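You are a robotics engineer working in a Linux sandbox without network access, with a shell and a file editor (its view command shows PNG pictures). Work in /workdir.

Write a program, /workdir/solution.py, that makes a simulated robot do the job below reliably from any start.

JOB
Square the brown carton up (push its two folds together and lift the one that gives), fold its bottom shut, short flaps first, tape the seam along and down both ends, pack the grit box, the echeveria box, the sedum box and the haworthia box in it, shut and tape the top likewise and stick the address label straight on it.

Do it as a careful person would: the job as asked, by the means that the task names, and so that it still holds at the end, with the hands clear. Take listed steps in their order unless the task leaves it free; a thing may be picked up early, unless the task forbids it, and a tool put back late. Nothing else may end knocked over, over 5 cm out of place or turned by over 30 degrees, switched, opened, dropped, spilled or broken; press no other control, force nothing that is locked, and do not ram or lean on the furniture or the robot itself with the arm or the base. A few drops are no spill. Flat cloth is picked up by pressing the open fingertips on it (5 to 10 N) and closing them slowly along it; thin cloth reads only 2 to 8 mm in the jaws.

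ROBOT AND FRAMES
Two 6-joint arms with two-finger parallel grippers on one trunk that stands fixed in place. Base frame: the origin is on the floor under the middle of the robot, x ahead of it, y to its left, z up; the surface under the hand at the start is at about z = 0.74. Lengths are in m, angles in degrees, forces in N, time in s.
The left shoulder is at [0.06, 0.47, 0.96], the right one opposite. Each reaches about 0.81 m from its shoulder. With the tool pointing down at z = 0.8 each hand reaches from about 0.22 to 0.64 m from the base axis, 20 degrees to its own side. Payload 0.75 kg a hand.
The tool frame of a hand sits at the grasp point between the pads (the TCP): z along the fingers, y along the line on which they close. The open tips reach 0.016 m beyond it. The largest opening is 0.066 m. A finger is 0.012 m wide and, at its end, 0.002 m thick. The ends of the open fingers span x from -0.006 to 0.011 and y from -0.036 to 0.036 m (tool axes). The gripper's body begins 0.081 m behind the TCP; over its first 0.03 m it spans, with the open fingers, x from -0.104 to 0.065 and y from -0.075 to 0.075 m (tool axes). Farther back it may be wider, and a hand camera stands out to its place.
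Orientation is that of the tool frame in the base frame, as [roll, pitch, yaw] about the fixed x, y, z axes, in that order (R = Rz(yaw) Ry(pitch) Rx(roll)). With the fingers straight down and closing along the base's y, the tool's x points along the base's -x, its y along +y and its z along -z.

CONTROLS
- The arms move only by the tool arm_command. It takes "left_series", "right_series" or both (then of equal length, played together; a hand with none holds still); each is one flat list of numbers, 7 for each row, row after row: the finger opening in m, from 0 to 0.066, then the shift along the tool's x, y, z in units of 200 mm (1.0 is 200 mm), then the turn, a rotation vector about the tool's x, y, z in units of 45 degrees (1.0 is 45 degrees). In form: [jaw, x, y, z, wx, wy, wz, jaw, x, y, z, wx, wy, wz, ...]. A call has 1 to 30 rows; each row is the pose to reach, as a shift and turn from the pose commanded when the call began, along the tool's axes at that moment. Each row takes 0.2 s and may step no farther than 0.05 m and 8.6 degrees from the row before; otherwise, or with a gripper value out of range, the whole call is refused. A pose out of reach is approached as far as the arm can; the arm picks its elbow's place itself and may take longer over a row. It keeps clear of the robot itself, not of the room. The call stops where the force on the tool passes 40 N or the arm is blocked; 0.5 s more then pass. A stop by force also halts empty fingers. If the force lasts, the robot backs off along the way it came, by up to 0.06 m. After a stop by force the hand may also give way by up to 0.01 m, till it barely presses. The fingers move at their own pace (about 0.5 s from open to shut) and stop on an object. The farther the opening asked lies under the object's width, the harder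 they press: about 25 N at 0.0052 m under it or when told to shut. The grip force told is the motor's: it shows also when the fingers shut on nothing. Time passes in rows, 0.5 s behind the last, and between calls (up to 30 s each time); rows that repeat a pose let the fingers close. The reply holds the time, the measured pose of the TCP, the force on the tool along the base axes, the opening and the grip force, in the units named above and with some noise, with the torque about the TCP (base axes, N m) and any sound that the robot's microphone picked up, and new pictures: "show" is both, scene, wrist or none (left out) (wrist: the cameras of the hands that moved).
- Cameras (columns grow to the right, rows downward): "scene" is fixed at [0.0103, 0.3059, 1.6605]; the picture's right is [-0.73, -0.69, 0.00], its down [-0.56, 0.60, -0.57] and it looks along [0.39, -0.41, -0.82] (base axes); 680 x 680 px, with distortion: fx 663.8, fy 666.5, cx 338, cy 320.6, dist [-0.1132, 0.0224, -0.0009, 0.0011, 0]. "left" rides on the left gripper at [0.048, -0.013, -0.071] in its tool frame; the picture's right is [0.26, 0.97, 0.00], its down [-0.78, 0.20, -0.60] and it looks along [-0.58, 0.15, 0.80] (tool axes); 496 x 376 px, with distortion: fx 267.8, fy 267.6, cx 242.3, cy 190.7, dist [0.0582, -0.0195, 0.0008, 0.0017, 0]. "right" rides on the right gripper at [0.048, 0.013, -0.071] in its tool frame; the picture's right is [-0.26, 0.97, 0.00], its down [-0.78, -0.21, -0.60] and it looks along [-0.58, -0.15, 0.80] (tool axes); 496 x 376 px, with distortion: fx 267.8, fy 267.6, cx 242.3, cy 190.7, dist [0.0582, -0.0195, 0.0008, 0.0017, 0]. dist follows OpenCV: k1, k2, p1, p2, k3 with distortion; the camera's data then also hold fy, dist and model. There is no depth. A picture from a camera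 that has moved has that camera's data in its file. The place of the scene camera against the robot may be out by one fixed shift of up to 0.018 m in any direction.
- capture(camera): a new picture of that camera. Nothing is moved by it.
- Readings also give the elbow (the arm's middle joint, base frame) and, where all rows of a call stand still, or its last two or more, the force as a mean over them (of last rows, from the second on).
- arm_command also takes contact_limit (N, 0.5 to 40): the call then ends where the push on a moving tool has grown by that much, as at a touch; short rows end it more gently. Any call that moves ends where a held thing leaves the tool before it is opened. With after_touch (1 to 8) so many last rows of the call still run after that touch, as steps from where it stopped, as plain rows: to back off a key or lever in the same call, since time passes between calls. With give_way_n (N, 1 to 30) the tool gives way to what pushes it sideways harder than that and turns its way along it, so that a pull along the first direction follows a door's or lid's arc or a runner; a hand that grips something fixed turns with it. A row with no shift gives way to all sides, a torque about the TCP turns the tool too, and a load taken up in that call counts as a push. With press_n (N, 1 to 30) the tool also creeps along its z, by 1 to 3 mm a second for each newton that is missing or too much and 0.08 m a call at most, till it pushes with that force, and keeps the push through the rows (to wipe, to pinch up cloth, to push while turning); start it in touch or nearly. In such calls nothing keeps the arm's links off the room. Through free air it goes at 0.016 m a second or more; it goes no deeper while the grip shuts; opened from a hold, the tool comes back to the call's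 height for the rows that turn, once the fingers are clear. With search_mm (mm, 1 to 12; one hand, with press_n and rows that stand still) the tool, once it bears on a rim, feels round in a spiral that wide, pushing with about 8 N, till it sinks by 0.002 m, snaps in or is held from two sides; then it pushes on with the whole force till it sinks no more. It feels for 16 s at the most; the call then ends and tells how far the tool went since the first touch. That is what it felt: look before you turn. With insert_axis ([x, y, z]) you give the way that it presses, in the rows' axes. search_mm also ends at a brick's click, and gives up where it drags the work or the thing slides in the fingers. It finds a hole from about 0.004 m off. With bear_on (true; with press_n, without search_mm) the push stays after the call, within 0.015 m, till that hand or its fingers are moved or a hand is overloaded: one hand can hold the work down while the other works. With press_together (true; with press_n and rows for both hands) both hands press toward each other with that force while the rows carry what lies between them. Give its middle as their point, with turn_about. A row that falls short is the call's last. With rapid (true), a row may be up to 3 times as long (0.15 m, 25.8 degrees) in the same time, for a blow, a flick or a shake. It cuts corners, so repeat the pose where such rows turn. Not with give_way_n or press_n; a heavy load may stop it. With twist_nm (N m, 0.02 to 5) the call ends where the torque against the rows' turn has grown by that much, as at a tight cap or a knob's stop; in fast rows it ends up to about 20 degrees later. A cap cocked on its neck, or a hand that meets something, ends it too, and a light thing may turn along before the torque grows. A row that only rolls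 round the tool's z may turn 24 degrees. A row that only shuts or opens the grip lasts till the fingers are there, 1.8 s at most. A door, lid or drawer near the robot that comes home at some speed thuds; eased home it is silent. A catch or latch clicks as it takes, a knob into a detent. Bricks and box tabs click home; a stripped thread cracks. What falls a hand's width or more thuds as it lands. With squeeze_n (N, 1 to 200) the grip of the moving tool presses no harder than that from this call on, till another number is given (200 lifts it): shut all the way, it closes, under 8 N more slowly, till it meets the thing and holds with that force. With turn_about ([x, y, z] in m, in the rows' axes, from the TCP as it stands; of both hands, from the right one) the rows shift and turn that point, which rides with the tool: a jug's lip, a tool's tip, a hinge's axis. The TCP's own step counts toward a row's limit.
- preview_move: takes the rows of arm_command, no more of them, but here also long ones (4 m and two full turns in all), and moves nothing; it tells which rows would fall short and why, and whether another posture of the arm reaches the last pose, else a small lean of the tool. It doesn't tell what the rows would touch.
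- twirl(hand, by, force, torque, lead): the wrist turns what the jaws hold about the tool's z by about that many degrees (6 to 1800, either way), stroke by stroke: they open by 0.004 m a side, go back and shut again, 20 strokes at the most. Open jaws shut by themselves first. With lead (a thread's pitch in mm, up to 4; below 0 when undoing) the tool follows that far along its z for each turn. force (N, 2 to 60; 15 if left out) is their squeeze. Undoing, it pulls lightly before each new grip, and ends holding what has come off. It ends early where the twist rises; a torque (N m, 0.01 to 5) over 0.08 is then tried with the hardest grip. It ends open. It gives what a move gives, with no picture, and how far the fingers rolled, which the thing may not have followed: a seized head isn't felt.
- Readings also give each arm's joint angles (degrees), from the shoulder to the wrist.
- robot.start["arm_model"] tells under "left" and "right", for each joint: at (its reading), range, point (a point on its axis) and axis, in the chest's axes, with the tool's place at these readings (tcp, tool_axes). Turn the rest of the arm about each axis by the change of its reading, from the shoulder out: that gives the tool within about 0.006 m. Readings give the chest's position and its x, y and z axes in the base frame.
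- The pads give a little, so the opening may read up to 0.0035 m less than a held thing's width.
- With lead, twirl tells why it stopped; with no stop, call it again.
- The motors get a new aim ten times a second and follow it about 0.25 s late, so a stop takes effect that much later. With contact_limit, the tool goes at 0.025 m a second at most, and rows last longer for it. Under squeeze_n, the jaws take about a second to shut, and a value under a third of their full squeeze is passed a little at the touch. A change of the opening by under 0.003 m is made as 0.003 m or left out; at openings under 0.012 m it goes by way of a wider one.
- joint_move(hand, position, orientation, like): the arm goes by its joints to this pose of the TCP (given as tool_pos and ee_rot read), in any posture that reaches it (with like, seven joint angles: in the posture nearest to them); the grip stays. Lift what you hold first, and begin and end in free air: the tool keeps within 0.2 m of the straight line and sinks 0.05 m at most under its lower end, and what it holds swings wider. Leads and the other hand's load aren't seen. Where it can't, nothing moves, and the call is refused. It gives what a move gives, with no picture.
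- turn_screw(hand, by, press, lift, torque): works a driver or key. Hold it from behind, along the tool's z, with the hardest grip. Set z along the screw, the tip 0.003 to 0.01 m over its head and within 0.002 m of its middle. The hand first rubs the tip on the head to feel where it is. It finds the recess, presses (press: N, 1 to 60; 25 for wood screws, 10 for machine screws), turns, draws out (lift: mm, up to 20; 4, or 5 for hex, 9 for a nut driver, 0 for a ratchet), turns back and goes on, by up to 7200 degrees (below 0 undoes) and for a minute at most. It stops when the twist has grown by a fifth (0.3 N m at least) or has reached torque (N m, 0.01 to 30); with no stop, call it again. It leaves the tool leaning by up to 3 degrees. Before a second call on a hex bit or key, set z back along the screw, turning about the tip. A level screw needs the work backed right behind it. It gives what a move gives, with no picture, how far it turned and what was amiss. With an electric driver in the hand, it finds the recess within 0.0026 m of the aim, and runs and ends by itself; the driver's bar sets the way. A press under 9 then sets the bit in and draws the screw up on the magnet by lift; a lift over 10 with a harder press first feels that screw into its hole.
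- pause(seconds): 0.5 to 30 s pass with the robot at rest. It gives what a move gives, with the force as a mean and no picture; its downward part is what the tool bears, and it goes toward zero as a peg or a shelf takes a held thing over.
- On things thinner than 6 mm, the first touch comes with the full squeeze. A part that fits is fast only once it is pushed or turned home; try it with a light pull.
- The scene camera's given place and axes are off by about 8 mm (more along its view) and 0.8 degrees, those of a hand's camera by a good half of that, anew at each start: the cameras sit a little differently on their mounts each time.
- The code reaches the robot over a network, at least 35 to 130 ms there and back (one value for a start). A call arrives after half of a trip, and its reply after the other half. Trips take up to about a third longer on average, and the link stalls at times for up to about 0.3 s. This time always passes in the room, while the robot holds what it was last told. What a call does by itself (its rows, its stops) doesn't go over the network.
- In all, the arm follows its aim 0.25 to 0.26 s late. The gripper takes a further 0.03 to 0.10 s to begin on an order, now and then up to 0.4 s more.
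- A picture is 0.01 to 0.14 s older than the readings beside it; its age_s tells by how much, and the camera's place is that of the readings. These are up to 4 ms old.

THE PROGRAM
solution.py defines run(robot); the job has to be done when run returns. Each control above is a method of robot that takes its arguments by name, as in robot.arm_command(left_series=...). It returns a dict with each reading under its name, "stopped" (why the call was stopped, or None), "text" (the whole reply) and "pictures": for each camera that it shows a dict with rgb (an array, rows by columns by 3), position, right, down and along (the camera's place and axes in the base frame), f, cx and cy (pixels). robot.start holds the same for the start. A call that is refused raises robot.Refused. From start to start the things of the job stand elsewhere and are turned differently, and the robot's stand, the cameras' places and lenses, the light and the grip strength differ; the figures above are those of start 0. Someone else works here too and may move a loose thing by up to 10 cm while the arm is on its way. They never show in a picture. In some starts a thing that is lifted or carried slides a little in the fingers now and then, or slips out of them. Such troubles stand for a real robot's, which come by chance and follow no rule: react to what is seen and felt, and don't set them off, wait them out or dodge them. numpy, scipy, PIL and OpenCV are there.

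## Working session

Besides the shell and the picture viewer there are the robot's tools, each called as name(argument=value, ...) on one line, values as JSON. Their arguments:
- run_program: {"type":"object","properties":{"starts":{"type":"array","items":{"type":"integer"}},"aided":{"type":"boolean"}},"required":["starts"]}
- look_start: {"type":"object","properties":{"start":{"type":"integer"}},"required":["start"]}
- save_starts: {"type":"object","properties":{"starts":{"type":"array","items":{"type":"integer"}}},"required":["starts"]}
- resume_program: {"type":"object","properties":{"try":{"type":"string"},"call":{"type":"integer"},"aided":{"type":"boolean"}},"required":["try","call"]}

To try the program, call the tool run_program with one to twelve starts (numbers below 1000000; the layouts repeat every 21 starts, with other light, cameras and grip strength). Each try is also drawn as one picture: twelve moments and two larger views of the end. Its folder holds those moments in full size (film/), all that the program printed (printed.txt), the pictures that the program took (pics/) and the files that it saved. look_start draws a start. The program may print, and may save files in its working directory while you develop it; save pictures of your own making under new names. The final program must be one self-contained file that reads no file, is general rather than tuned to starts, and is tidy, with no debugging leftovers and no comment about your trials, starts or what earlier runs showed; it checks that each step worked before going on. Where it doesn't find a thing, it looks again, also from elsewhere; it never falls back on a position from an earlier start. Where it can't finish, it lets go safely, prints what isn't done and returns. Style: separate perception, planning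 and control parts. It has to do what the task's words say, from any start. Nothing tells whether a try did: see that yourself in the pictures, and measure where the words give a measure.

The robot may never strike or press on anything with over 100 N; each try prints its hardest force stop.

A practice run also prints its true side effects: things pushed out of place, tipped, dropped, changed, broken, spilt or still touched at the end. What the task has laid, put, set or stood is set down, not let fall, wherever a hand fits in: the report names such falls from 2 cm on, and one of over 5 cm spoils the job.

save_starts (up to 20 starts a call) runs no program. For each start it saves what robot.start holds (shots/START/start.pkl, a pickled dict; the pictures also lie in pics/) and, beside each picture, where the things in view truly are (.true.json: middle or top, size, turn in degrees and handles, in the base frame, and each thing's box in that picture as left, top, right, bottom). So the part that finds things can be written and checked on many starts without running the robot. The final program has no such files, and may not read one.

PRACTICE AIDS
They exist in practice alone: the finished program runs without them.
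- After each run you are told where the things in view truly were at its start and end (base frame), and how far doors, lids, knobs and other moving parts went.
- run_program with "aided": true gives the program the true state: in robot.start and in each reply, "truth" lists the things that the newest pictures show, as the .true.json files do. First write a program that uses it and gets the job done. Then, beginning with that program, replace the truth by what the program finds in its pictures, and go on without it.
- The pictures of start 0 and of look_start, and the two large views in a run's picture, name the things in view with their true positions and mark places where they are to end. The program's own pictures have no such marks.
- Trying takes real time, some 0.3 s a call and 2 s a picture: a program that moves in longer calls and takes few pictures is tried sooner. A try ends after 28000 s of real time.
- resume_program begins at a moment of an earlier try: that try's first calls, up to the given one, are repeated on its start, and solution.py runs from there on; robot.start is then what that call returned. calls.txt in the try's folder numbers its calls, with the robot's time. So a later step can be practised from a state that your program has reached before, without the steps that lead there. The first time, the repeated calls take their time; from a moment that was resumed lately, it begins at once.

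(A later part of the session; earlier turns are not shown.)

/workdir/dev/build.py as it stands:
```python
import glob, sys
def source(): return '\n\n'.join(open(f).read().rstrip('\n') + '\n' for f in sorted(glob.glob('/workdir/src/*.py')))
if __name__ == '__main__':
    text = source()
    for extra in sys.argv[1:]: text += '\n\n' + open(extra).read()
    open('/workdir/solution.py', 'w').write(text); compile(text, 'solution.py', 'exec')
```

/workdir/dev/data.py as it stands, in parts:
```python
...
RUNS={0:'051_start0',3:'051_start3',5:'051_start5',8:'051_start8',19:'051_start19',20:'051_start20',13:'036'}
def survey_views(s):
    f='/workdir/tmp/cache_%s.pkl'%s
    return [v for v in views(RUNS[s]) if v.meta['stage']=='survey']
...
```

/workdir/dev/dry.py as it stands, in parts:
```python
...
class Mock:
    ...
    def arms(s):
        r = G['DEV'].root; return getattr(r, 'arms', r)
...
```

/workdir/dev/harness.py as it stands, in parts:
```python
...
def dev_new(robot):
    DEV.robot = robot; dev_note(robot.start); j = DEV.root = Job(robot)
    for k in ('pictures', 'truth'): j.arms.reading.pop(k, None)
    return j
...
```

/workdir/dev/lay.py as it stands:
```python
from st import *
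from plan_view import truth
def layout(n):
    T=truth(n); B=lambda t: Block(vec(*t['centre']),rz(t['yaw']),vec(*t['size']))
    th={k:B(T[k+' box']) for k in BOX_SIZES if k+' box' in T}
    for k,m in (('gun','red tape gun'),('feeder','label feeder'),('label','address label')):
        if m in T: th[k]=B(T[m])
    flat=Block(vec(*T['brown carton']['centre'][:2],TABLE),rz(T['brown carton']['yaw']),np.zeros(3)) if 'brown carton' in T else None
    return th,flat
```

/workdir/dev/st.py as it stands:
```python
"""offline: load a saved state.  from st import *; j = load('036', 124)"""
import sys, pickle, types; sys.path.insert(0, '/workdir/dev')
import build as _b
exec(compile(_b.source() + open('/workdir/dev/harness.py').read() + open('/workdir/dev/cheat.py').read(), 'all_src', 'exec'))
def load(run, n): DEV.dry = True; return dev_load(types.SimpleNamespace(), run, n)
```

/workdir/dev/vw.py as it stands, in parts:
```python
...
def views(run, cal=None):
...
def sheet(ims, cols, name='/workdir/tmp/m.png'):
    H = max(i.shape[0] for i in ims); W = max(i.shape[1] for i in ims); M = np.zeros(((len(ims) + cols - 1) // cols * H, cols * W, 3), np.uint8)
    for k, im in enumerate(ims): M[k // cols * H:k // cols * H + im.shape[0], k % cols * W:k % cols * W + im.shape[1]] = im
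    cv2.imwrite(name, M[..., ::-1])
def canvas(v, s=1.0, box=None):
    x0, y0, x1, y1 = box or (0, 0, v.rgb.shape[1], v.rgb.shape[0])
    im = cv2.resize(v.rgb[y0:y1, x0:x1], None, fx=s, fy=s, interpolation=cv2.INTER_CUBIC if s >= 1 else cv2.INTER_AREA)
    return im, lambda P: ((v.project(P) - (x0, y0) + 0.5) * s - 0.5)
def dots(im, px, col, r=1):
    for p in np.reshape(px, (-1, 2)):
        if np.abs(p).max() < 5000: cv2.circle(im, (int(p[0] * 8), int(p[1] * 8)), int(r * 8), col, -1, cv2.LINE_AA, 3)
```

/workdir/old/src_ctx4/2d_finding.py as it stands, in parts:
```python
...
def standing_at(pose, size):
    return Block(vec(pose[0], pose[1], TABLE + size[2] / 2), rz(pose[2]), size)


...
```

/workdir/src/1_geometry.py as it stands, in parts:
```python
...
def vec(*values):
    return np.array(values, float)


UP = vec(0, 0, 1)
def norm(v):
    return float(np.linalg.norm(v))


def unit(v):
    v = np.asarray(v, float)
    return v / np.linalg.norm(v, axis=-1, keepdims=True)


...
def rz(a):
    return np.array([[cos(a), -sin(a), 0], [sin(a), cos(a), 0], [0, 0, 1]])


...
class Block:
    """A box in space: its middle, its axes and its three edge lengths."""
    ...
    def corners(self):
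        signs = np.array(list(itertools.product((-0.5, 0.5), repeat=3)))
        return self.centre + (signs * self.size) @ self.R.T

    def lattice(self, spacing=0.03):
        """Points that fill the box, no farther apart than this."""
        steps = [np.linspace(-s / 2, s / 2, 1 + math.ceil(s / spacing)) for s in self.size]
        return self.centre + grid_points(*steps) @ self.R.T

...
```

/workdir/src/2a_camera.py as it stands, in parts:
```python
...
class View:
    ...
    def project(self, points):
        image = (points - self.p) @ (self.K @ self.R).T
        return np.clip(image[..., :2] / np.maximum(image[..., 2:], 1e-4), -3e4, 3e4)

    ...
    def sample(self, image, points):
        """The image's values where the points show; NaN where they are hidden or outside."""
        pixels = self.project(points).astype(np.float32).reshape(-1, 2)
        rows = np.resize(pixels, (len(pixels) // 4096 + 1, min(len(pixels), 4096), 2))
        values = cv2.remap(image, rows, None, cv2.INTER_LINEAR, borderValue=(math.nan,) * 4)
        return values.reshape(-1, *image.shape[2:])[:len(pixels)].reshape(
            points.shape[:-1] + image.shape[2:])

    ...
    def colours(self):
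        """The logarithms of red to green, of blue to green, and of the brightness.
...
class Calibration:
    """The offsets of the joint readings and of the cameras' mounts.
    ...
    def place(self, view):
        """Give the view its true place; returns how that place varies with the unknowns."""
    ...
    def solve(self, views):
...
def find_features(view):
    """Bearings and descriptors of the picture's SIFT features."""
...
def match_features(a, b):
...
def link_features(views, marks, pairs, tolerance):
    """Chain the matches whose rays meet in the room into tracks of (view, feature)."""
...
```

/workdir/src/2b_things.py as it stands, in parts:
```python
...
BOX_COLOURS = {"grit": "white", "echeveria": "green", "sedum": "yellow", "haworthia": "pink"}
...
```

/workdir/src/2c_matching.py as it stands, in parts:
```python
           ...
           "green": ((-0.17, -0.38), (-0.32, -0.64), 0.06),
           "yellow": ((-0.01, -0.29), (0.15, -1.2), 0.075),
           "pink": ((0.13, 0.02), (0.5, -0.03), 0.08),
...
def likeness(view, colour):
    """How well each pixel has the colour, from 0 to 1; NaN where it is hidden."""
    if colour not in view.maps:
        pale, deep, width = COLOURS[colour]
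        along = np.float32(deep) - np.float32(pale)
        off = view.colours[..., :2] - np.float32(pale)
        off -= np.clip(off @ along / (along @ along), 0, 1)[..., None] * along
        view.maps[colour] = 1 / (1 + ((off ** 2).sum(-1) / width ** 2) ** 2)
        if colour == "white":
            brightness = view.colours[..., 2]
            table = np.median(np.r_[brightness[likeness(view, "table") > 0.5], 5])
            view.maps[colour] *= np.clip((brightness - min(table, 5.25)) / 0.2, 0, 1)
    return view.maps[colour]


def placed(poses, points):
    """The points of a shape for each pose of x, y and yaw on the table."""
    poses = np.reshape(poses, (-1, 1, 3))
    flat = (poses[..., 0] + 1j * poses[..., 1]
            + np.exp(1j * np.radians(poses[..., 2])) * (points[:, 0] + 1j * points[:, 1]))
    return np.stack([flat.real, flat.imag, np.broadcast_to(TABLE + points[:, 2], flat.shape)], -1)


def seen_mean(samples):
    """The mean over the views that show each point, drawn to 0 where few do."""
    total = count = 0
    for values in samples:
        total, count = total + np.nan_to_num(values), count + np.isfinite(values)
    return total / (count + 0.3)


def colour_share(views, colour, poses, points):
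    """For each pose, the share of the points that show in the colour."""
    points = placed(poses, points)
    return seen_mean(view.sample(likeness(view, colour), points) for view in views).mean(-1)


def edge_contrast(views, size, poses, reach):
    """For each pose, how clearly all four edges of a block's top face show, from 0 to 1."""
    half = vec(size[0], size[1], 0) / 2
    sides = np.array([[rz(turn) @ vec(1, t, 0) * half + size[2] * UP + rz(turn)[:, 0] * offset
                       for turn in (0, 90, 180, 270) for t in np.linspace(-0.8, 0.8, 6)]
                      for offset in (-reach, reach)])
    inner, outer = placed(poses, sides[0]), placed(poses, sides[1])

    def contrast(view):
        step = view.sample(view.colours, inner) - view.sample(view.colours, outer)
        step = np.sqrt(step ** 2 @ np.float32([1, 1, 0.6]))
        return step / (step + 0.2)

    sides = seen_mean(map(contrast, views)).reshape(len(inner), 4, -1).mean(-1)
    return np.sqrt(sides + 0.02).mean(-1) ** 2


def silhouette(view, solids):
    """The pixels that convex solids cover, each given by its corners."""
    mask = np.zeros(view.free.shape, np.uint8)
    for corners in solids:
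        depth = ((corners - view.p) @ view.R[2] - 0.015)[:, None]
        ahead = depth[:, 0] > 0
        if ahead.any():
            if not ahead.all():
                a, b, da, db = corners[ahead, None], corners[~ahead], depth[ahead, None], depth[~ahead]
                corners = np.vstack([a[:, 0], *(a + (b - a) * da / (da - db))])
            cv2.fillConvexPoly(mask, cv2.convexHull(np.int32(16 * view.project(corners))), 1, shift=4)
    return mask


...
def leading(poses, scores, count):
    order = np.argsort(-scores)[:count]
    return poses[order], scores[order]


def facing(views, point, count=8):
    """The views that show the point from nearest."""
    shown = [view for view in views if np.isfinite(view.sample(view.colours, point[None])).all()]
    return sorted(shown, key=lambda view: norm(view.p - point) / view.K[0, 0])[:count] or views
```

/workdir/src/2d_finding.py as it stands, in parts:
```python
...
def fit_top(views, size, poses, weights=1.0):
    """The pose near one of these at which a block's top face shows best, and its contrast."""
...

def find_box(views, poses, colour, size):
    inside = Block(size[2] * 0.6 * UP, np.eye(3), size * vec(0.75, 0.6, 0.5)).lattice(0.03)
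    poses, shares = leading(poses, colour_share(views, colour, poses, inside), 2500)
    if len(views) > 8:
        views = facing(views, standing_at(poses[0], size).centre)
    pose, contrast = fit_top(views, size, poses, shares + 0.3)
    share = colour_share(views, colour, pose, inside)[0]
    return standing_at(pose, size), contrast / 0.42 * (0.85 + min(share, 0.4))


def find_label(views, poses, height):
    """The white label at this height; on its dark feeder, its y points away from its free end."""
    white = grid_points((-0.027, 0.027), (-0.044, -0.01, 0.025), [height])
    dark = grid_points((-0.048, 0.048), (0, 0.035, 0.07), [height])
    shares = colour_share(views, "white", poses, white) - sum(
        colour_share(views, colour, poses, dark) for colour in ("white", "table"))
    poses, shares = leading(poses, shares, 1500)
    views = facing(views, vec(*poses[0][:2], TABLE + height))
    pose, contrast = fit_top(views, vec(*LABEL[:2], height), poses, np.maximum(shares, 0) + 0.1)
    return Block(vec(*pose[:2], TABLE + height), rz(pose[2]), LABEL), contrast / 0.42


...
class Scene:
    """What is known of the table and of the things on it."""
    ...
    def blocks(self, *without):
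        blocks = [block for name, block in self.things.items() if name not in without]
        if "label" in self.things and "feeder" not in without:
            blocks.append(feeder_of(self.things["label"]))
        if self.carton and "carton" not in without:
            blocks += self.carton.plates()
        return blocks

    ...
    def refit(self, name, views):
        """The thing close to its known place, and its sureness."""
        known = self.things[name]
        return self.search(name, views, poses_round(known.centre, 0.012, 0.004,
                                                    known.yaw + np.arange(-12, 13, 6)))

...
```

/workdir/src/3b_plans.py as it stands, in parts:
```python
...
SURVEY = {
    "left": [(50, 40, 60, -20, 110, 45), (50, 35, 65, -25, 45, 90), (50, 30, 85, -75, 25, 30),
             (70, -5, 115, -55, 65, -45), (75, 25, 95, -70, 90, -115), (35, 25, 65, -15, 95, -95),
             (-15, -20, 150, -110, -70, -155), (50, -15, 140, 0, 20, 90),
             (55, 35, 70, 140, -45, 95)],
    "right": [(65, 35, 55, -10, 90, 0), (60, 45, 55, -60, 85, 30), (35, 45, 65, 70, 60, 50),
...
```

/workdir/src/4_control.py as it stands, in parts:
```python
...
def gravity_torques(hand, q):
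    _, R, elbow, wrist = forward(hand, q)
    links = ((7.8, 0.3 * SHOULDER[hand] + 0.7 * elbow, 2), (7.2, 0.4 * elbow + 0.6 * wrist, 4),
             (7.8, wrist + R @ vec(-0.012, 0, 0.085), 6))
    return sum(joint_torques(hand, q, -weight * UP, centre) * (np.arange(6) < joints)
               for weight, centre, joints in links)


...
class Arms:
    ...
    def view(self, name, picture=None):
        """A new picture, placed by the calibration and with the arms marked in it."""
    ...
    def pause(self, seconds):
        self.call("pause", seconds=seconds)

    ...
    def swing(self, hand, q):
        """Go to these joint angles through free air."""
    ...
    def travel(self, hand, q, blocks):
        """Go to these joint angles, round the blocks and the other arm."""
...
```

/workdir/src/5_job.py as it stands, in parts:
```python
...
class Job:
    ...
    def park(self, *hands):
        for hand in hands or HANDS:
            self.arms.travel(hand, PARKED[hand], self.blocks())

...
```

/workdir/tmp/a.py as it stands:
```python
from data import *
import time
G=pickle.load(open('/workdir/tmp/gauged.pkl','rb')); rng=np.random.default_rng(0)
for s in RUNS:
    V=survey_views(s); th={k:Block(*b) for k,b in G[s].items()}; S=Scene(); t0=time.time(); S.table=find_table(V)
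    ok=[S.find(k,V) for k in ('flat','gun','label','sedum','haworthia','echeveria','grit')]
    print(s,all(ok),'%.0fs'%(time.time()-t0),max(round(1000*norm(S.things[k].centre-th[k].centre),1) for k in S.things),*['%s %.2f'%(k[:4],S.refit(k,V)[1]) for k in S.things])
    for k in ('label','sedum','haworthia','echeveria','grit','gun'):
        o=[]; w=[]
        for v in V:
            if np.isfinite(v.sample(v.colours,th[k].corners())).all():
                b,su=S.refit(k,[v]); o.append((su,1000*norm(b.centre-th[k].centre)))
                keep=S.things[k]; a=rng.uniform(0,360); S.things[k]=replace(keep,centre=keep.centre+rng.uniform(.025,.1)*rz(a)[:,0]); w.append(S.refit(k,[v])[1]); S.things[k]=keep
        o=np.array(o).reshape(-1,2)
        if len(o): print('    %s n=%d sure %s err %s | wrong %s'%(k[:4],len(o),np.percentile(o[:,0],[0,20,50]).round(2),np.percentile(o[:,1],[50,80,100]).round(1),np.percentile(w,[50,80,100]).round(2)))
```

```bash
cd /workdir; cat > tmp/b.py <<'E'
from data import *
G=pickle.load(open('/workdir/tmp/gauged.pkl','rb'))
s=5;V=survey_views(s); th={k:Block(*b) for k,b in G[s].items()}
b=th['sedum']; v=facing(V,b.centre,6)[0]; i=V.index(v); print(i,v.meta['n'],v.q, v.p)
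import json
print(json.load(open(v.file.replace('.png','.json'))) if glob.glob(v.file.replace('.png','.json')) else None)
ims=[]
for v in V[i:i+2]:
    im,P=canvas(v,1.3)
    for k,b in th.items(): dots(im,P(b.corners()),(255,0,0),1.5)
    ims.append(im)
sheet(ims,2)
E
./py tmp/b.py
```

```text
8 33 {'left': array([ 47.219 , -14.6329, 139.6461,   7.0448,  21.8888,  90.0767]), 'right': array([ -4.1946, -20.0357, 104.9301,  -3.3689,  85.8271,  -7.1141])} [0.2393 0.2045 0.9981]
{'position': [0.2235, 0.2034, 0.9927], 'right': [-0.7056, 0.4445, -0.5519], 'down': [0.2657, 0.888, 0.3756], 'along': [0.657, 0.1183, -0.7446], 'f': 267.8, 'cx': 242.3, 'cy': 190.7, 'fy': 267.6, 'dist': [0.0582, -0.0195, 0.0008, 0.0017, 0], 'model': 'radial', 'age_s': 0.042}
```

View /workdir/tmp/m.png

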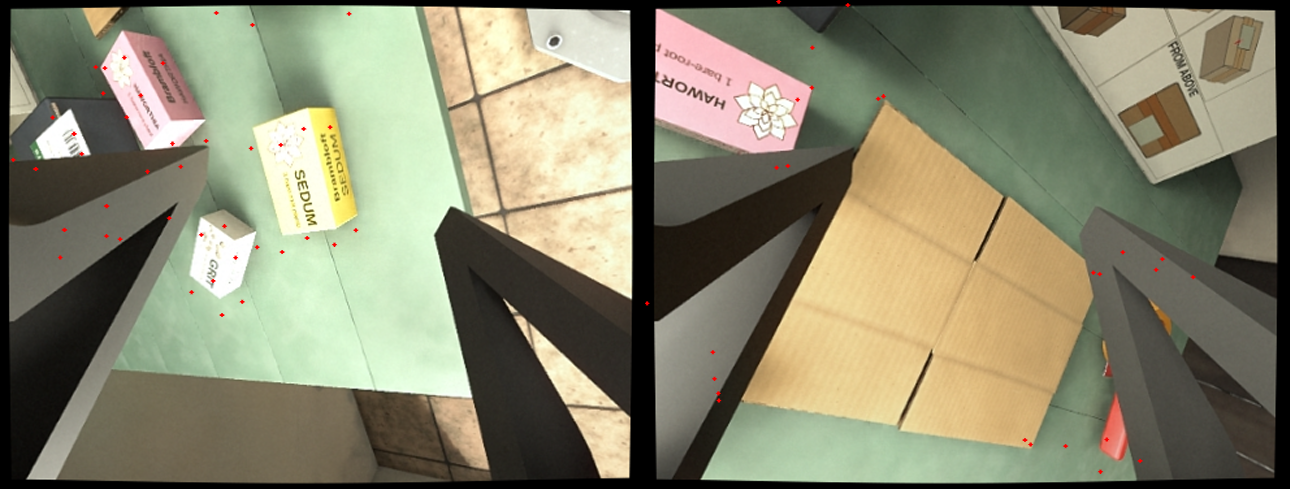

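```bash
cd /workdir; cat > tmp/b.py <<'E'
from data import *
import st
class U(pickle.Unpickler):
    def persistent_load(s,k): return None if k=='robot' else type('X',(),{})
for s in RUNS:
    if s==13: continue
    V=survey_views(s); o=[]
    for v in V:
        if v.name=='scene': continue
        n=v.meta['n']; r=[U(open('/workdir/runs/%s/st_%d.pkl'%(RUNS[s],k),'rb')).load()[0].arms.reading for k in (n-1,n)]
        d=np.abs(vec(*r[1][v.name+'_joint angles'])-r[0][v.name+'_joint angles']).max(); o.append('%.1f'%d)
    print(s,*o)
E
./py tmp/b.py
```

```text
0 0.0 0.0 0.0 0.0 0.0 0.0 0.0 0.0 0.0 0.0 0.0 0.0 0.0 0.0 0.0 0.0 0.0 0.0 0.0 0.0 0.0 0.0 0.0 0.0
3 0.0 0.0 0.0 0.0 0.0 0.0 0.0 0.0 0.0 0.0 0.0 0.0 0.0 0.0 0.0 0.0 0.0 0.0 0.0 0.0 0.0 0.0 0.0 0.0
5 0.0 0.0 0.0 0.0 0.0 0.0 0.0 0.0 0.0 0.0 0.0 0.0 0.0 0.0 0.0 0.0 0.0 0.0 0.0 0.0 0.0 0.0 0.0 0.0
8 0.0 0.0 0.0 0.0 0.0 0.0 0.0 0.0 0.0 0.0 0.0 0.0 0.0 0.0 0.0 0.0 0.0 0.0 0.0 0.0 0.0 0.0 0.0 0.0
19 0.0 0.0 0.0 0.0 0.0 0.0 0.0 0.0 0.0 0.0 0.0 0.0 0.0 0.0 0.0 0.0 0.0 0.0 0.0 0.0 0.0 0.0 0.0 0.0
20 0.0 0.0 0.0 0.0 0.0 0.0 0.0 0.0 0.0 0.0 0.0 0.0 0.0 0.0 0.0 0.0 0.0 0.0 0.0 0.0 0.0 0.0 0.0 0.0
```

```bash
cd /workdir; cat > tmp/b.py <<'E'
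from data import *
import st
class U(pickle.Unpickler):
    def persistent_load(s,k): return None if k=='robot' else type('X',(),{})
for k in range(29,37):
    r=U(open('/workdir/runs/051_start5/st_%d.pkl'%k,'rb')).load()[0].arms.reading
    print(k,r['time'],r['left_joint angles'],r['left_tool_pos'],r.get('stopped'))
print(r['text'][:1500])
# per-view misfit against landmarks
for s in RUNS:
    V=survey_views(s); C=Calibration(); 
    marks=[find_features(v) for v in V]
    o=[]
    for a,v in enumerate(V):
        g=[]
        for b,w in enumerate(V):
            if a==b: continue
            i,j=match_features(marks[a][1],marks[b][1])
            if len(i)<10: continue
            ra,rb=marks[a][0][i]@v.R,marks[b][0][j]@w.R; n=unit(np.cross(w.p-v.p,rb)); g+=list(np.abs((ra*n).sum(1))*v.K[0,0])
        g=np.array(g); o.append('%d%%'%(100*(g<1.5).sum()/max(1,(g<25).sum())))
    print(s,*o)
E
./py tmp/b.py
```

```text
29 28.1 [-14.8, -20.2, 0.0, 149.8, -110.0, -69.7, -154.8] [0.2942, 0.3499, 0.9772] None
30 30.0 [6.7, -17.9, 0.0, 146.8, -73.3, -40.1, -73.7] [0.3834, 0.308, 1.0084] None
31 31.8 [28.3, -16.4, 0.0, 143.4, -36.3, -10.0, 7.9] [0.3896, 0.2689, 0.9876] None
32 33.6 [49.7, -14.7, 0.0, 140.3, 0.3, 19.7, 89.3] [0.279, 0.2109, 0.9269] None
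33 33.6 [49.7, -14.7, 0.0, 140.3, 0.3, 19.7, 89.3] [0.279, 0.2109, 0.9269] None
34 35.4 [51.6, 1.8, 0.0, 116.9, 42.8, -1.6, 95.4] [0.3789, 0.073, 1.0222] None
35 37.0 [53.2, 18.1, 0.0, 93.8, 92.4, -23.3, 93.8] [0.4808, 0.0389, 1.0429] None
36 38.7 [55.0, 34.8, 0.0, 70.0, 140.0, -45.3, 95.1] [0.4889, 0.016, 0.9544] None
time: 38.7
left_tool_pos: [0.4889, 0.016, 0.9544]
left_ee_rot: [150.9, -36.0, 28.5]
left_force: [-4.5, 6.2, -1.0]
left_moment: [-0.06, 0.0, -0.01]
left_grip_width: 0.066
left_grasp_force: 0.0
left_joint angles: [55.0, 34.8, 0.0, 70.0, 140.0, -45.3, 95.1]
left_elbow: [0.186, 0.29, 1.1721]
right_tool_pos: [0.345, -0.4959, 1.0919]
right_ee_rot: [-179.0, 10.0, -179.7]
right_force: [1.6, 0.5, 0.7]
right_moment: [-0.03, 0.0, -0.04]
right_grip_width: 0.066
right_grasp_force: 0.1
right_joint angles: [-5.2, -20.2, 0.0, 105.1, 0.0, 85.0, -5.4]
right_elbow: [0.0131, -0.4659, 1.262]
chest position: [0.0, -0.0002, 0.9602]
chest axes: [[1.0, 0.0, 0.0], [0.0, 1.0, 0.0], [0.0, 0.0, 1.0]]
0 78% 74% 66% 84% 83% 70% 75% 79% 14% 68% 68% 86% 60% 82% 79% 89% 89% 69% 67% 72% 38% 61% 74% 75% 78% 78%
3 81% 55% 81% 85% 81% 62% 65% 66% 32% 80% 65% 90% 70% 82% 82% 90% 86% 70% 80% 72% 50% 54% 65% 62% 73% 82%
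5 75% 69% 72% 83% 83% 63% 54% 74% 1% 70% 59% 89% 56% 82% 83% 89% 88% 72% 64% 81% 64% 79% 74% 75% 78% 74%
8 81% 55% 63% 73% 72% 67% 65% 77% 69% 71% 75% 80% 56% 71% 29% 84% 82% 69% 52% 77% 51% 69% 76% 66% 80% 80%
19 84% 63% 73% 83% 81% 59% 64% 78% 78% 69% 81% 89% 62% 81% 85% 90% 92% 73% 68% 79% 51% 70% 72% 71% 82% 81%
20 82% 68% 71% 86% 84% 79% 67% 81% 83% 75% 74% 86% 62% 81% 84% 88% 87% 73% 61% 81% 41% 67% 78% 74% 77% 80%
13 81% 74% 77% 79% 79% 71% 49% 65% 52% 75% 65% 84% 72% 85% 84% 84% 86% 65% 75% 24% 69% 66%all_src:45: RuntimeWarning: invalid value encountered in divide
```

```bash
cd /workdir; cat > tmp/b.py <<'E'
from data import *
from scipy.optimize import least_squares
import warnings; warnings.simplefilter('ignore')
out=[]
for s in RUNS:
    V=survey_views(s); C=Calibration(); C.x=pickle.load(open(glob.glob('/workdir/runs/%s*/views.pkl'%RUNS[s])[0],'rb'))[0]
    marks=[find_features(v) for v in V]
    pairs={(a,b):match_features(marks[a][1],marks[b][1]) for a in range(len(V)) for b in range(a)}
    tracks=link_features(V,marks,pairs,0.003)
    P={}
    for t in tracks:
        if len(t)<3: continue
        A=np.zeros((3,3)); b=np.zeros(3)
        for v,i in t:
            r=marks[v][0][i]@V[v].R; M=np.eye(3)-np.outer(r,r); A+=M; b+=M@V[v].p
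        if np.linalg.eigvalsh(A)[0]<0.05: continue
        p=np.linalg.solve(A,b)
        if max(norm(unit(p-V[v].p)-marks[v][0][i]@V[v].R) for v,i in t)<0.006:
            for k in t: P[k]=p
    for a,v in enumerate(V):
        if v.name=='scene': continue
        m={}
        for b in range(len(V)):
            if a==b: continue
            i,j=pairs[(a,b)] if a>b else pairs[(b,a)][::-1]
            for x,y in zip(i,j):
                if (b,y) in P: m[x]=P[(b,y)]
        if len(m)<8: continue
        B=marks[a][0][list(m)]; X=np.array(list(m.values())); x0=C.x.copy()
        def res(d):
            C.x=x0.copy(); C.x[C.JOINTS[v.name]]+=d; C.place(v); C.x=x0
            return ((unit(X-v.p)@v.R.T-B)[:,:2]*268).ravel()
        d=np.zeros(6)
        for sc in (15,5,1.5,.7):
            d=least_squares(lambda d: np.r_[(lambda r: r/np.sqrt(1+(r/sc)**2))(res(d)),d/vec(.3,.3,.3,2,2,2)*0.5],d).x
        r=np.linalg.norm(res(d).reshape(-1,2),axis=1); C.place(v)
        g=gravity_torques(v.name,v.q[v.name]); out.append((s,a,v.name,v.q[v.name],d,(r<1.2).sum(),g,x0[C.JOINTS[v.name]]))
pickle.dump(out,open('/workdir/tmp/dq.pkl','wb'))
for s,a,h,q,d,n,g,o in out:
    if np.abs(d).max()>0.45: print(s,a,h,q.round(),d.round(1),n,g[3:].round(2),o[3:].round(1))
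E
time ./py tmp/b.py
```

```text
0 8 left [ 49. -15. 140.   2.  21.  92.] [-0.3 -0.1  0.1 -2.6  0.   2.7] 14 [0.07 0.36 0.05] [3.  1.3 1.2]
0 20 right [-17.   4. 106. -10.  75. -59.] [ 0.2 -0.1 -0.1  4.2 -4.6 -1.2] 0 [ 0.03 -0.02  0.  ] [-2.   0.6 -1.8]
3 8 left [ 50. -15. 140.  -1.  22.  90.] [-0.3 -0.3 -0.1 -1.5  0.4  2. ] 9 [0.08 0.36 0.05] [ 0.1  2.2 -0.4]
3 20 right [-17.   4. 107. -10.  75. -59.] [ 0.  -0.  -0.  -0.7 -1.  -0.8] 3 [ 0.03 -0.02 -0.  ] [ 0.5  0.8 -1.6]
3 21 right [-12.   1. 108.  -1.  92.  -2.] [-0.2 -0.  -0.1  0.4 -0.   6.9] 1 [ 0.   -0.15  0.  ] [ 0.5  0.8 -1.6]
5 8 left [ 47. -15. 140.   7.  22.  90.] [-0.6  0.   0.1 -4.4  0.1  4.4] 27 [0.05 0.36 0.05] [6.7 2.2 0.8]
5 17 right [  66.    0.  125. -129.   21.  -71.] [-0.  -0.1 -0.1  0.7 -0.2 -0.7] 72 [ 0.18 -0.44  0.04] [-3.4  0.8 -1.7]
8 2 left [ 50.  35.  65. -26.  45.  89.] [-0.2 -0.  -0.1  0.4  0.  -0.5] 38 [0.28 0.33 0.05] [-0.4  0.1 -1. ]
8 14 right [ 26. -10. 144. 145.  19. -24.] [ 0.1  0.2  0.  -1.2  0.   1.7] 5 [-0.03 -0.47  0.06] [-0.9 -0.9 -3. ]
8 18 right [  41.   40.   55. -146.  -56.  137.] [ 0.1 -0.1 -0.  -3.3 -1.8 -5.3] 3 [-0.34 -0.31  0.01] [-0.9 -0.9 -3. ]
20 3 left [ 50.  30.  85. -72.  23.  33.] [ 0.1 -0.1  0.2 -0.3  0.1  0.5] 137 [ 0.18  0.1  -0.06] [ 2.3 -2.1  3.1]
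13 3 left [ 51.  30.  84. -76.  24.  26.] [-0.  -0.  -0.1  0.5  0.  -0.6] 86 [ 0.18  0.06 -0.07] [-1.4 -1.  -3.8]
real	0m26.841s
user	0m28.756s
sys	0m1.620s
```

```bash
cd /workdir; sed -n 28,34p dev/harness.py; cat > tmp/e.py <<'E'
def trial(robot):
    j = dev_new(robot); a = j.arms
    j.things = {"all": Block(vec(0.5, 0, 0.78), np.eye(3), vec(0.6, 1.6, 0.08))}
    j.park()
    for q in SURVEY['left'][6:8]: a.travel('left', vec(*q), j.blocks())
    a.view('left'); a.pause(0.5); a.view('left'); a.pause(3); a.view('left')
    q = vec(*SURVEY['left'][7])
    for k in (0, 3, 4, 5):
        for s in (1, -1):
            a.swing('left', q + s * 15 * np.eye(6)[k]); a.swing('left', q); a.view('left')
E
echo > /tmp/none.py; python3 dev/build.py dev/harness.py tmp/e.py; grep -n "Carton" dev/harness.py
```

```text
def dev_new(robot):
    DEV.robot = robot; dev_note(robot.start); j = DEV.root = Job(robot)
    for k in ('pictures', 'truth'): j.arms.reading.pop(k, None)
    return j
def dev_note(r):
    for t in r.get('truth') or []: DEV.truth[t['name'].replace('brown carton ', '')] = dict(t, n=DEV.n)
_call, _view = Arms.call, Arms.view
25:            rim = j.__dict__.pop('rim'); j.carton = Carton(rim, depth=rim.centre[2] - TABLE); j.things.pop('carton', None)
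```

run_program(starts=[5])

```text
start 5: the program ran to its end; ended at 38 s after 40 calls; force stops 0; side effects: none; picture: runs/052_start5/film.png
truly, at the start (base frame, m): grit box middle [0.529, 0.253, 0.756], turned 47.0 degrees; brown carton inside top [0.438, -0.105, 0.818], turned -90.0 degrees; echeveria box middle [0.355, 0.061, 0.76], turned -24.0 degrees; sedum box middle [0.396, 0.205, 0.76], turned 85.0 degrees; haworthia box middle [0.532, 0.089, 0.76], turned 101.0 degrees; address label middle [0.628, 0.12, 0.815], turned -90.0 degrees; brown carton left bottom flap middle [0.398, -0.07, 0.748], turned to 0.0 degrees (shut 90.0, open 0.0); brown carton front bottom flap middle [0.394, -0.105, 0.742], turned to 0.0 degrees (shut 90.0, open 0.0); label feeder middle [0.661, 0.12, 0.777], turned -90.0 degrees; brown carton left wall middle [0.48, -0.07, 0.748], turned to 2.0 degrees (shut 90.0, open 0.0); brown carton back bottom flap middle [0.394, -0.255, 0.751], turned to 0.0 degrees (shut 90.0, open 0.0); brown carton right bottom flap middle [0.397, -0.29, 0.744], turned to -0.0 degrees (shut 90.0, open 0.0); brown carton back wall middle [0.48, -0.255, 0.751], turned to 178.0 degrees (shut 90.0, open 0.0); brown carton left top flap middle [0.562, -0.07, 0.748], turned to 0.0 degrees (shut 90.0, open 0.0); brown carton front top flap middle [0.566, -0.105, 0.742], turned to 0.0 degrees (shut 90.0, open 0.0); brown carton right wall middle [0.48, -0.29, 0.744], turned to 2.0 degrees (shut 90.0, open 0.0)
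truly, at the end (base frame, m): brown carton middle [0.48, -0.105, 0.742], turned -90.0 degrees; grit box middle [0.529, 0.253, 0.756], turned 47.0 degrees; brown carton inside top [0.438, -0.105, 0.818], turned -90.0 degrees; echeveria box middle [0.355, 0.061, 0.76], turned -24.0 degrees; sedum box middle [0.396, 0.205, 0.76], turned 85.0 degrees; haworthia box middle [0.532, 0.089, 0.76], turned 101.0 degrees; address label middle [0.628, 0.12, 0.815], turned -90.0 degrees; brown carton left bottom flap middle [0.398, -0.07, 0.748], turned to 0.0 degrees (shut 90.0, open 0.0); red tape gun middle [0.519, -0.506, 0.769], turned 10.0 degrees; brown carton front bottom flap middle [0.394, -0.105, 0.742], turned to 0.0 degrees (shut 90.0, open 0.0); brown carton left wall middle [0.48, -0.07, 0.748], turned to 2.0 degrees (shut 90.0, open 0.0); brown carton right bottom flap middle [0.397, -0.29, 0.744], turned to -0.0 degrees (shut 90.0, open 0.0); label feeder middle [0.661, 0.12, 0.777], turned -90.0 degrees; brown carton back bottom flap middle [0.394, -0.255, 0.751], turned to 0.0 degrees (shut 90.0, open 0.0); brown carton right wall middle [0.48, -0.29, 0.744], turned to 2.0 degrees (shut 90.0, open 0.0); brown carton left top flap middle [0.562, -0.07, 0.748], turned to 0.0 degrees (shut 90.0, open 0.0)
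truly, parts that move: brown carton left bottom flap turns from 90 (shut) to 0 (open) degrees: 0 at the start, 0 to 0 on the way, 0 at the end; brown carton front bottom flap turns from 90 (shut) to 0 (open) degrees: 0 at the start, 0 to 0 on the way, 0 at the end; brown carton left wall turns from 90 (shut) to 0 (open) degrees: 2 at the start, 2 to 2 on the way, 2 at the end; brown carton back bottom flap turns from 90 (shut) to 0 (open) degrees: 0 at the start, 0 to 0 on the way, 0 at the end; brown carton right bottom flap turns from 90 (shut) to 0 (open) degrees: -0 at the start, -0 to -0 on the way, -0 at the end; brown carton back wall turns from 90 (shut) to 0 (open) degrees: 178 at the start, 178 to 178 on the way, 178 at the end; brown carton left top flap turns from 90 (shut) to 0 (open) degrees: 0 at the start, 0 to 0 on the way, 0 at the end; brown carton front top flap turns from 90 (shut) to 0 (open) degrees: 0 at the start, 0 to 0 on the way, 0 at the end
end at call 40 real 25 s
```

```bash
cd /workdir; cat > tmp/b.py <<'E'
from data import *
import warnings; warnings.simplefilter('ignore')
x=pickle.load(open('/workdir/runs/051_start5/views.pkl','rb'))[0]
V=views('052',x); old=survey_views(5)[8]; th={k:Block(*b) for k,b in pickle.load(open('/workdir/tmp/gauged.pkl','rb'))[5].items()}
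m0=find_features(V[0])
for v in [old]+V:
    m=find_features(v); i,j=match_features(m0[1],m[1]); a,b=m0[0][i]@V[0].R,m[0][j]@v.R
    for k in (0.1,0.02,0.005):
        if k==0.1: r=Rotation.identity()
        g=np.linalg.norm(r.apply(b)-a,axis=1)<k; r=Rotation.align_vectors(a[g],b[g])[0]
    print(v.q['left'].round(1),np.degrees(r.as_rotvec()).round(2),g.sum(),len(g))
ims=[]
for v in (V[0],V[2]):
    im,P=canvas(v,1.0)
    for k,b in th.items(): dots(im,P(b.corners()),(255,0,0),1.5)
    ims.append(im)
sheet(ims,2)
E
./py tmp/b.py
```

```text
[ 47.2 -14.6 139.6   7.   21.9  90.1] [ 0.03 -0.09  0.27] 257 273
[ 47.5 -14.6 139.6   5.8  21.9  91.1] [ 0.  0. -0.] 545 545
[ 47.5 -14.6 139.5   7.1  22.   90.7] [-1.31  1.09 -2.02] 128 199
[ 47.5 -14.6 139.4   7.2  22.   90.6] [-1.36  1.11 -2.06] 146 226
[ 47.5 -14.5 139.4   7.4  22.2  90.3] [-1.37  1.08 -2.02] 129 205
[ 47.5 -14.3 139.2   7.2  22.4  90.5] [-1.36  1.09 -2.23] 139 204
[ 47.5 -14.3 139.2   7.5  22.3  90.1] [-1.44  1.19 -2.08] 134 199
[ 47.5 -14.3 139.1   7.2  22.3  89.9] [-1.36  1.11 -2.1 ] 139 209
[ 47.5 -14.3 139.1   6.6  22.5  91.1] [-1.38  1.1  -2.23] 147 213
[ 47.9 -14.3 139.    7.7  22.1  89.6] [-2.34  1.71 -2.86] 106 171
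[ 47.8 -14.3 139.    7.3  22.3  90.5] [-1.46  1.12 -2.2 ] 127 212
[ 47.8 -14.3 139.    6.6  22.4  90.6] [-1.43  1.11 -2.27] 138 214
```

```bash
cd /workdir; python3 - <<'E'
import re
p='src/2c_matching.py'; s=open(p).read()
old=s[s.index('def edge_contrast'):s.index('def silhouette')]
new='''def edge_contrast(views, size, poses, reach):
    """For each pose, how clearly the edges on all four sides of a block show, from 0 to 1."""
    half = vec(size[0], size[1], 0) / 2
    rim, out = np.array([(rz(turn) @ vec(1, t, 0) * half, rz(turn)[:, 0] * reach)
                         for turn in (0, 90, 180, 270)
                         for t in np.linspace(-0.8, 0.8, 6)]).transpose(1, 0, 2)
    top = [placed(poses, rim + size[2] * UP + side * out) for side in (-1, 1)]
    foot = [placed(poses, rim + shift) for shift in (reach * UP, out)]

    def contrast(view, inner, outer):
        step = view.sample(view.colours, inner) - view.sample(view.colours, outer)
        step = np.sqrt(step ** 2 @ np.float32([1, 1, 0.6]))
        return step / (step + 0.2)

    def contrasts():
        for view in views:
            yield contrast(view, *top)
            if size[2] < 0.05:
                faced = (unit(view.p - foot[1]) * (top[1] - top[0])).sum(-1) > 0.4 * reach
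                yield np.where(faced, contrast(view, *foot), math.nan)

    sides = seen_mean(contrasts()).reshape(len(top[0]), 4, -1).mean(-1)
    return np.sqrt(sides + 0.02).mean(-1) ** 2


'''
s=s.replace(old,new)
s=s.replace('''"yellow": ((-0.01, -0.29), (0.15, -1.2), 0.075)''','''"yellow": ((0.01, -0.4), (0.17, -1.2), 0.085)''')
s=s.replace('''        if colour == "white":
            brightness = view.colours[..., 2]
            table = np.median(np.r_[brightness[likeness(view, "table") > 0.5], 5])
            view.maps[colour] *= np.clip((brightness - min(table, 5.25)) / 0.2, 0, 1)
''','''        brightness = view.colours[..., 2]
        if colour == "white":
            table = np.median(np.r_[brightness[likeness(view, "table") > 0.5], 5])
            view.maps[colour] *= np.clip((brightness - min(table, 5.25)) / 0.2, 0, 1)
        elif colour in BOX_COLOURS.values():
            glare = np.clip((brightness - 5.4) / 0.1, 0, 1) * (1 - likeness(view, "table"))
            view.maps[colour] = np.maximum(view.maps[colour], 0.25 * glare)
''')
s=s.replace('''def facing(''','''def peaks(poses, scores, count):
    """The best poses, with their scores, round each of a few places that lie apart."""
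    while count and len(poses):
        near = np.linalg.norm(poses[:, :2] - poses[np.argmax(scores), :2], axis=1) < 0.05
        yield leading(poses[near], scores[near], 1000)
        poses, scores, count = poses[~near], scores[~near], count - 1


def facing(''')
open(p,'w').write(s)
p='src/2d_finding.py'; s=open(p).read()
old=s[s.index('def find_box'):s.index('def find_label')]
new='''def find_box(views, poses, colour, size):
    inside = Block(size[2] * 0.55 * UP, np.eye(3), size * vec(0.75, 0.6, 0.6)).lattice(0.03)

    def fit(poses, shares):
        near = facing(views, standing_at(poses[0], size).centre)
        pose, contrast = fit_top(near, size, poses, shares + 0.3)
        share = colour_share(near, colour, pose, inside)[0]
        return standing_at(pose, size), contrast / 0.42 * (0.7 + min(2 * share, 0.5) + 0.1 * share)

    return max((fit(*peak) for peak in peaks(poses, colour_share(views, colour, poses, inside), 3)),
               key=lambda found: found[1])


'''
s=s.replace(old,new); open(p,'w').write(s)
E
sed -i 's/V=survey_views(s); th=/V=survey_views(s); V=[v for i,v in enumerate(V) if (s,i) not in ((0,8),(3,8),(5,8),(8,14),(0,20))]; th=/' tmp/a.py; time ./py tmp/a.py
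```

```text
0 True 14s 2.0 flat 1.63 gun 1.88 labe 1.60 sedu 1.93 hawo 1.90 eche 1.65 grit 1.83
    labe n=4 sure [1.28 1.29 1.3 ] err [2.1 4.1 5.1] | wrong [0.54 0.88 1.3 ]
    sedu n=6 sure [1.22 1.41 1.55] err [0.8 1.  2.3] | wrong [0.89 0.92 1.03]
    hawo n=9 sure [1.47 1.5  1.54] err [0.4 0.5 0.9] | wrong [0.54 0.84 1.02]
    eche n=6 sure [1.24 1.33 1.41] err [1.1 1.7 2.1] | wrong [0.57 0.67 0.79]
    grit n=8 sure [1.14 1.2  1.45] err [0.5 0.7 1.7] | wrong [0.52 0.91 1.13]
    gun n=2 sure [1.62 1.63 1.65] err [4.3 4.5 4.6] | wrong [0.79 1.32 1.67]
3 True 17s 1.8 flat 1.61 gun 1.66 labe 1.64 sedu 1.97 hawo 1.83 eche 1.88 grit 1.70
    labe n=5 sure [1.25 1.25 1.26] err [1.7 2.4 4.6] | wrong [0.6  0.61 0.62]
    sedu n=9 sure [1.56 1.59 1.62] err [1.4 1.6 1.8] | wrong [0.39 0.67 1.42]
    hawo n=8 sure [1.45 1.47 1.58] err [1.4 1.9 3.7] | wrong [0.59 0.98 1.6 ]
    eche n=7 sure [1.18 1.48 1.57] err [1.  1.2 2.8] | wrong [0.89 1.15 1.46]
    grit n=9 sure [1.1  1.19 1.29] err [1.5 2.  2.2] | wrong [0.55 0.71 0.88]
5 True 14s 1.6 flat 1.63 gun 1.44 labe 1.53 sedu 1.65 hawo 2.02 eche 1.52 grit 1.67
    labe n=6 sure [1.11 1.15 1.24] err [2.4 3.2 3.4] | wrong [0.55 0.61 0.62]
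    sedu n=8 sure [0.89 0.98 1.07] err [ 6.3 12.6 14.3] | wrong [0.32 0.71 0.93]
    hawo n=7 sure [1.54 1.54 1.61] err [1.8 2.1 2.6] | wrong [0.68 0.8  1.08]
    eche n=6 sure [1.2  1.21 1.27] err [2.3 2.7 2.7] | wrong [0.43 0.49 1.5 ]
    grit n=9 sure [1.09 1.17 1.26] err [2.7 3.7 4.6] | wrong [0.48 0.98 1.09]
8 True 14s 2.0 flat 1.59 gun 1.64 labe 1.50 sedu 1.54 hawo 1.65 eche 1.70 grit 1.59
    labe n=4 sure [1.09 1.17 1.23] err [1.2 1.7 1.9] | wrong [0.63 0.88 1.24]
    sedu n=6 sure [1.01 1.06 1.19] err [1.5 1.8 2.9] | wrong [0.55 0.6  0.69]
    hawo n=5 sure [0.83 1.29 1.4 ] err [0.9 2.4 2.7] | wrong [0.46 0.52 0.67]
    eche n=3 sure [1.05 1.15 1.3 ] err [ 2.4  9.6 14.3] | wrong [0.43 0.62 0.75]
    grit n=8 sure [1.1  1.13 1.29] err [1.2 1.5 1.6] | wrong [0.66 1.25 1.4 ]
19 True 14s 0.9 flat 1.62 gun 1.81 labe 1.58 sedu 1.71 hawo 1.94 eche 1.75 grit 1.66
    labe n=4 sure [1.01 1.03 1.13] err [1.9 2.2 2.2] | wrong [0.4  0.51 0.54]
    sedu n=4 sure [1.37 1.4  1.42] err [1.7 2.2 2.8] | wrong [0.62 0.72 0.84]
    hawo n=6 sure [1.42 1.57 1.64] err [0.5 0.6 1.8] | wrong [0.63 0.91 1.58]
    eche n=6 sure [1.36 1.37 1.39] err [1.3 1.7 2.4] | wrong [0.49 0.63 0.68]
    grit n=9 sure [1.22 1.28 1.34] err [0.7 0.9 1.7] | wrong [0.54 0.72 0.93]
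20 True 14s 3.6 flat 1.59 gun 1.85 labe 1.55 sedu 1.96 hawo 1.95 eche 1.80 grit 1.86
    labe n=3 sure [1.25 1.27 1.3 ] err [1.6 2.4 3. ] | wrong [0.67 0.88 1.01]
    sedu n=7 sure [1.45 1.47 1.61] err [1.8 2.1 3.6] | wrong [0.5  0.97 1.46]
    hawo n=6 sure [1.1  1.42 1.55] err [0.8 1.2 1.4] | wrong [0.5  0.55 0.96]
    eche n=3 sure [1.48 1.49 1.5 ] err [1.2 1.4 1.4] | wrong [0.83 0.97 1.07]
    grit n=5 sure [1.44 1.47 1.55] err [1.3 1.5 1.8] | wrong [0.39 0.87 1.14]
    gun n=2 sure [1.65 1.65 1.66] err [2.7 2.8 3. ] | wrong [1.66 1.66 1.66]
13 True 13s 2.3 flat 1.57 gun 1.93 labe 1.50 sedu 1.95 hawo 1.75 eche 1.81 grit 1.71
    labe n=3 sure [1.17 1.17 1.18] err [5.2 5.6 5.9] | wrong [0.63 0.83 0.96]
    sedu n=7 sure [1.58 1.65 1.67] err [2.7 4.7 5.2] | wrong [0.82 0.95 1.01]
    hawo n=8 sure [1.44 1.47 1.52] err [3.  4.3 5.5] | wrong [0.3  0.38 1.66]
    eche n=1 sure [1.66 1.66 1.66] err [4.7 4.7 4.7] | wrong [0.6 0.6 0.6]
    grit n=5 sure [1.04 1.43 1.61] err [4.  5.3 7.9] | wrong [0.73 0.92 1.09]
real	2m3.978s
user	1m57.317s
sys	0m5.084s
```

```bash
cd /workdir; cat > tmp/b.py <<'E'
from data import *
G=pickle.load(open('/workdir/tmp/gauged.pkl','rb')); ims=[]
for s,k in ((5,'sedum'),(8,'echeveria'),(8,'haworthia')):
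    V=survey_views(s); V=[v for i,v in enumerate(V) if (s,i) not in ((0,8),(3,8),(5,8),(8,14),(0,20))]; th={k:Block(*b) for k,b in G[s].items()}; S=Scene(); S.things=th
    for v in V:
        if np.isfinite(v.sample(v.colours,th[k].corners())).all():
            b,su=S.refit(k,[v]); e=1000*norm(b.centre-th[k].centre)
            if e>4 or su<1:
                c=v.project(b.centre).astype(int); r=55; print(s,k,v.name,round(su,2),round(e))
                x0=int(np.clip(c[0]-r,0,v.rgb.shape[1]-2*r)); y0=int(np.clip(c[1]-r,0,v.rgb.shape[0]-2*r))
                im,P=canvas(v,2,(x0,y0,x0+2*r,y0+2*r)); dots(im,P(b.corners()),(255,0,0),1.5); ims.append(im)
                im=np.nan_to_num(np.dstack([likeness(v,BOX_COLOURS[k]),likeness(v,'table'),0*v.free]))[y0:y0+2*r,x0:x0+2*r]; ims.append(cv2.resize(np.uint8(im*255),None,fx=2,fy=2))
sheet(ims,6)
E
./py tmp/b.py
```

```text
5 sedum scene 0.98 3
5 sedum left 0.98 14
5 sedum left 1.13 14
5 sedum right 0.89 12
8 echeveria left 1.06 15
8 haworthia left 0.83 3
```

View /workdir/tmp/m.png

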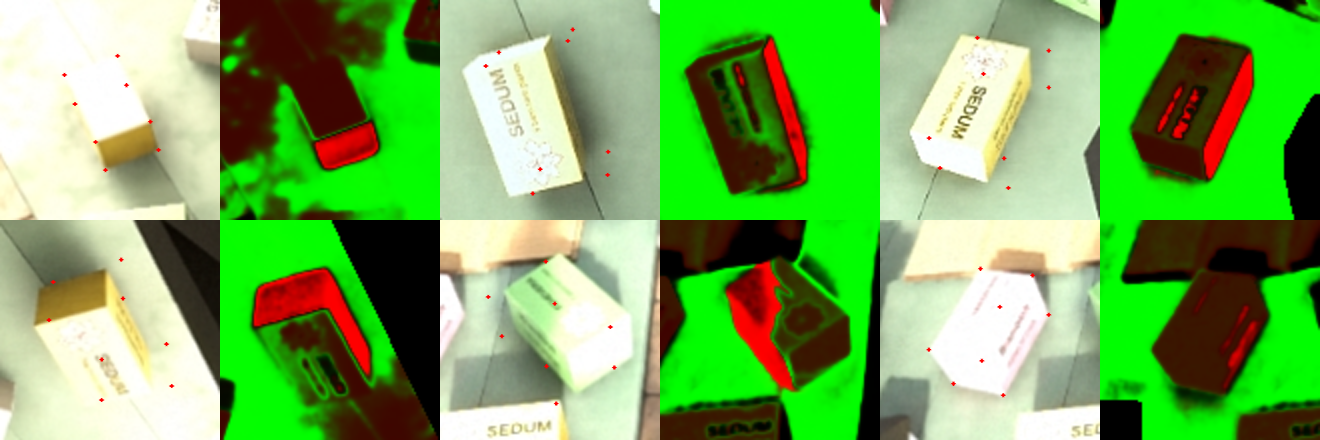

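```bash
cd /workdir; python3 - <<'E'
p='src/2c_matching.py'; s=open(p).read()
s=s.replace('''        return step / (step + 0.2)
''','''        return step / (step + 0.2) * (1 - 0.7 * view.sample(likeness(view, "table"), inner))
''')
s=s.replace('''    sides = seen_mean(contrasts()).reshape(len(top[0]), 4, -1).mean(-1)
    return np.sqrt(sides + 0.02).mean(-1) ** 2
''','''    sides = seen_mean(contrasts()).reshape(len(top[0]), 4, -1).mean(-1)
    inside = Block(size[2] * (0.55 if size[2] < 0.05 else 1) * UP, np.eye(3), np.zeros(3))
    return np.sqrt(sides + 0.02).mean(-1) ** 2
''') if 0 else s
open(p,'w').write(s)
p='src/2d_finding.py'; s=open(p).read()
s=s.replace('''        pose, contrast = fit_top(near, size, poses, shares + 0.3)
''','''        solid = 1 - colour_share(near, "table", poses, body)
        pose, contrast = fit_top(near, size, poses, (shares + 0.5) * solid ** 2)
''')
s=s.replace('''
    def fit(poses, shares):''','''    body = Block(size[2] / 2 * UP, np.eye(3), size - 0.006).lattice(0.03)

    def fit(poses, shares):''')
open(p,'w').write(s)
E
time ./py tmp/a.py | grep -v "gun n"
```

```text
0 True 14s 2.0 flat 1.63 gun 1.88 labe 1.50 sedu 1.87 hawo 1.90 eche 1.64 grit 1.71
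    labe n=4 sure [1.08 1.13 1.22] err [1.5 3.3 4.9] | wrong [0.42 0.76 1.17]
    sedu n=6 sure [1.15 1.26 1.49] err [0.5 0.6 1.1] | wrong [0.71 0.9  0.94]
    hawo n=9 sure [1.47 1.5  1.54] err [0.3 0.5 0.9] | wrong [0.4  1.11 1.64]
    eche n=6 sure [1.23 1.33 1.4 ] err [1.  1.4 2.1] | wrong [0.39 0.67 1.33]
    grit n=8 sure [1.07 1.11 1.39] err [0.6 0.9 1.7] | wrong [0.41 0.83 1.66]
3 True 15s 1.8 flat 1.61 gun 1.66 labe 1.56 sedu 1.94 hawo 1.82 eche 1.62 grit 1.56
    labe n=5 sure [1.11 1.16 1.19] err [1.3 2.2 5.3] | wrong [0.46 0.47 0.51]
    sedu n=9 sure [1.43 1.52 1.56] err [1.1 1.4 1.8] | wrong [0.28 0.54 1.13]
    hawo n=8 sure [1.44 1.47 1.58] err [1.4 1.9 3.7] | wrong [0.45 0.91 1.6 ]
    eche n=7 sure [0.9  1.05 1.3 ] err [1.2 1.5 3.1] | wrong [0.74 0.79 1.41]
    grit n=9 sure [0.99 1.11 1.2 ] err [1.1 1.7 2.1] | wrong [0.47 0.56 0.71]
5 True 14s 1.6 flat 1.63 gun 1.44 labe 1.36 sedu 1.42 hawo 2.02 eche 1.13 grit 1.57
    labe n=6 sure [0.95 1.05 1.14] err [2.5 2.8 4.1] | wrong [0.36 0.56 0.63]
    sedu n=8 sure [0.77 0.93 1.  ] err [2.1 2.5 3.2] | wrong [0.2  0.67 0.92]
    hawo n=7 sure [1.53 1.53 1.61] err [1.8 2.1 2.6] | wrong [0.44 0.64 0.95]
    eche n=6 sure [0.77 0.78 0.93] err [2.3 3.  3. ] | wrong [0.33 0.57 0.71]
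    grit n=9 sure [1.04 1.12 1.19] err [2.7 3.3 4.6] | wrong [0.44 0.66 0.77]
8 False 14s 149.2 flat 1.59 gun 1.64 labe 1.36 sedu 1.44 eche 1.33 grit 1.40
    labe n=4 sure [0.95 1.02 1.09] err [0.7 1.2 1.6] | wrong [0.39 0.67 1.07]
    sedu n=6 sure [0.32 0.51 0.66] err [149.4 149.7 151.3] | wrong [0.34 0.45 0.53]Traceback (most recent call last):
  File "/workdir/tmp/a.py", line 12, in <module>
    b,su=S.refit(k,[v]); o.append((su,1000*norm(b.centre-th[k].centre)))
         ~~~~~~~^^^^^^^
  File "all_src", line 844, in refit
KeyError: 'haworthia'

real	1m10.336s
user	1m10.632s
sys	0m2.278s
```

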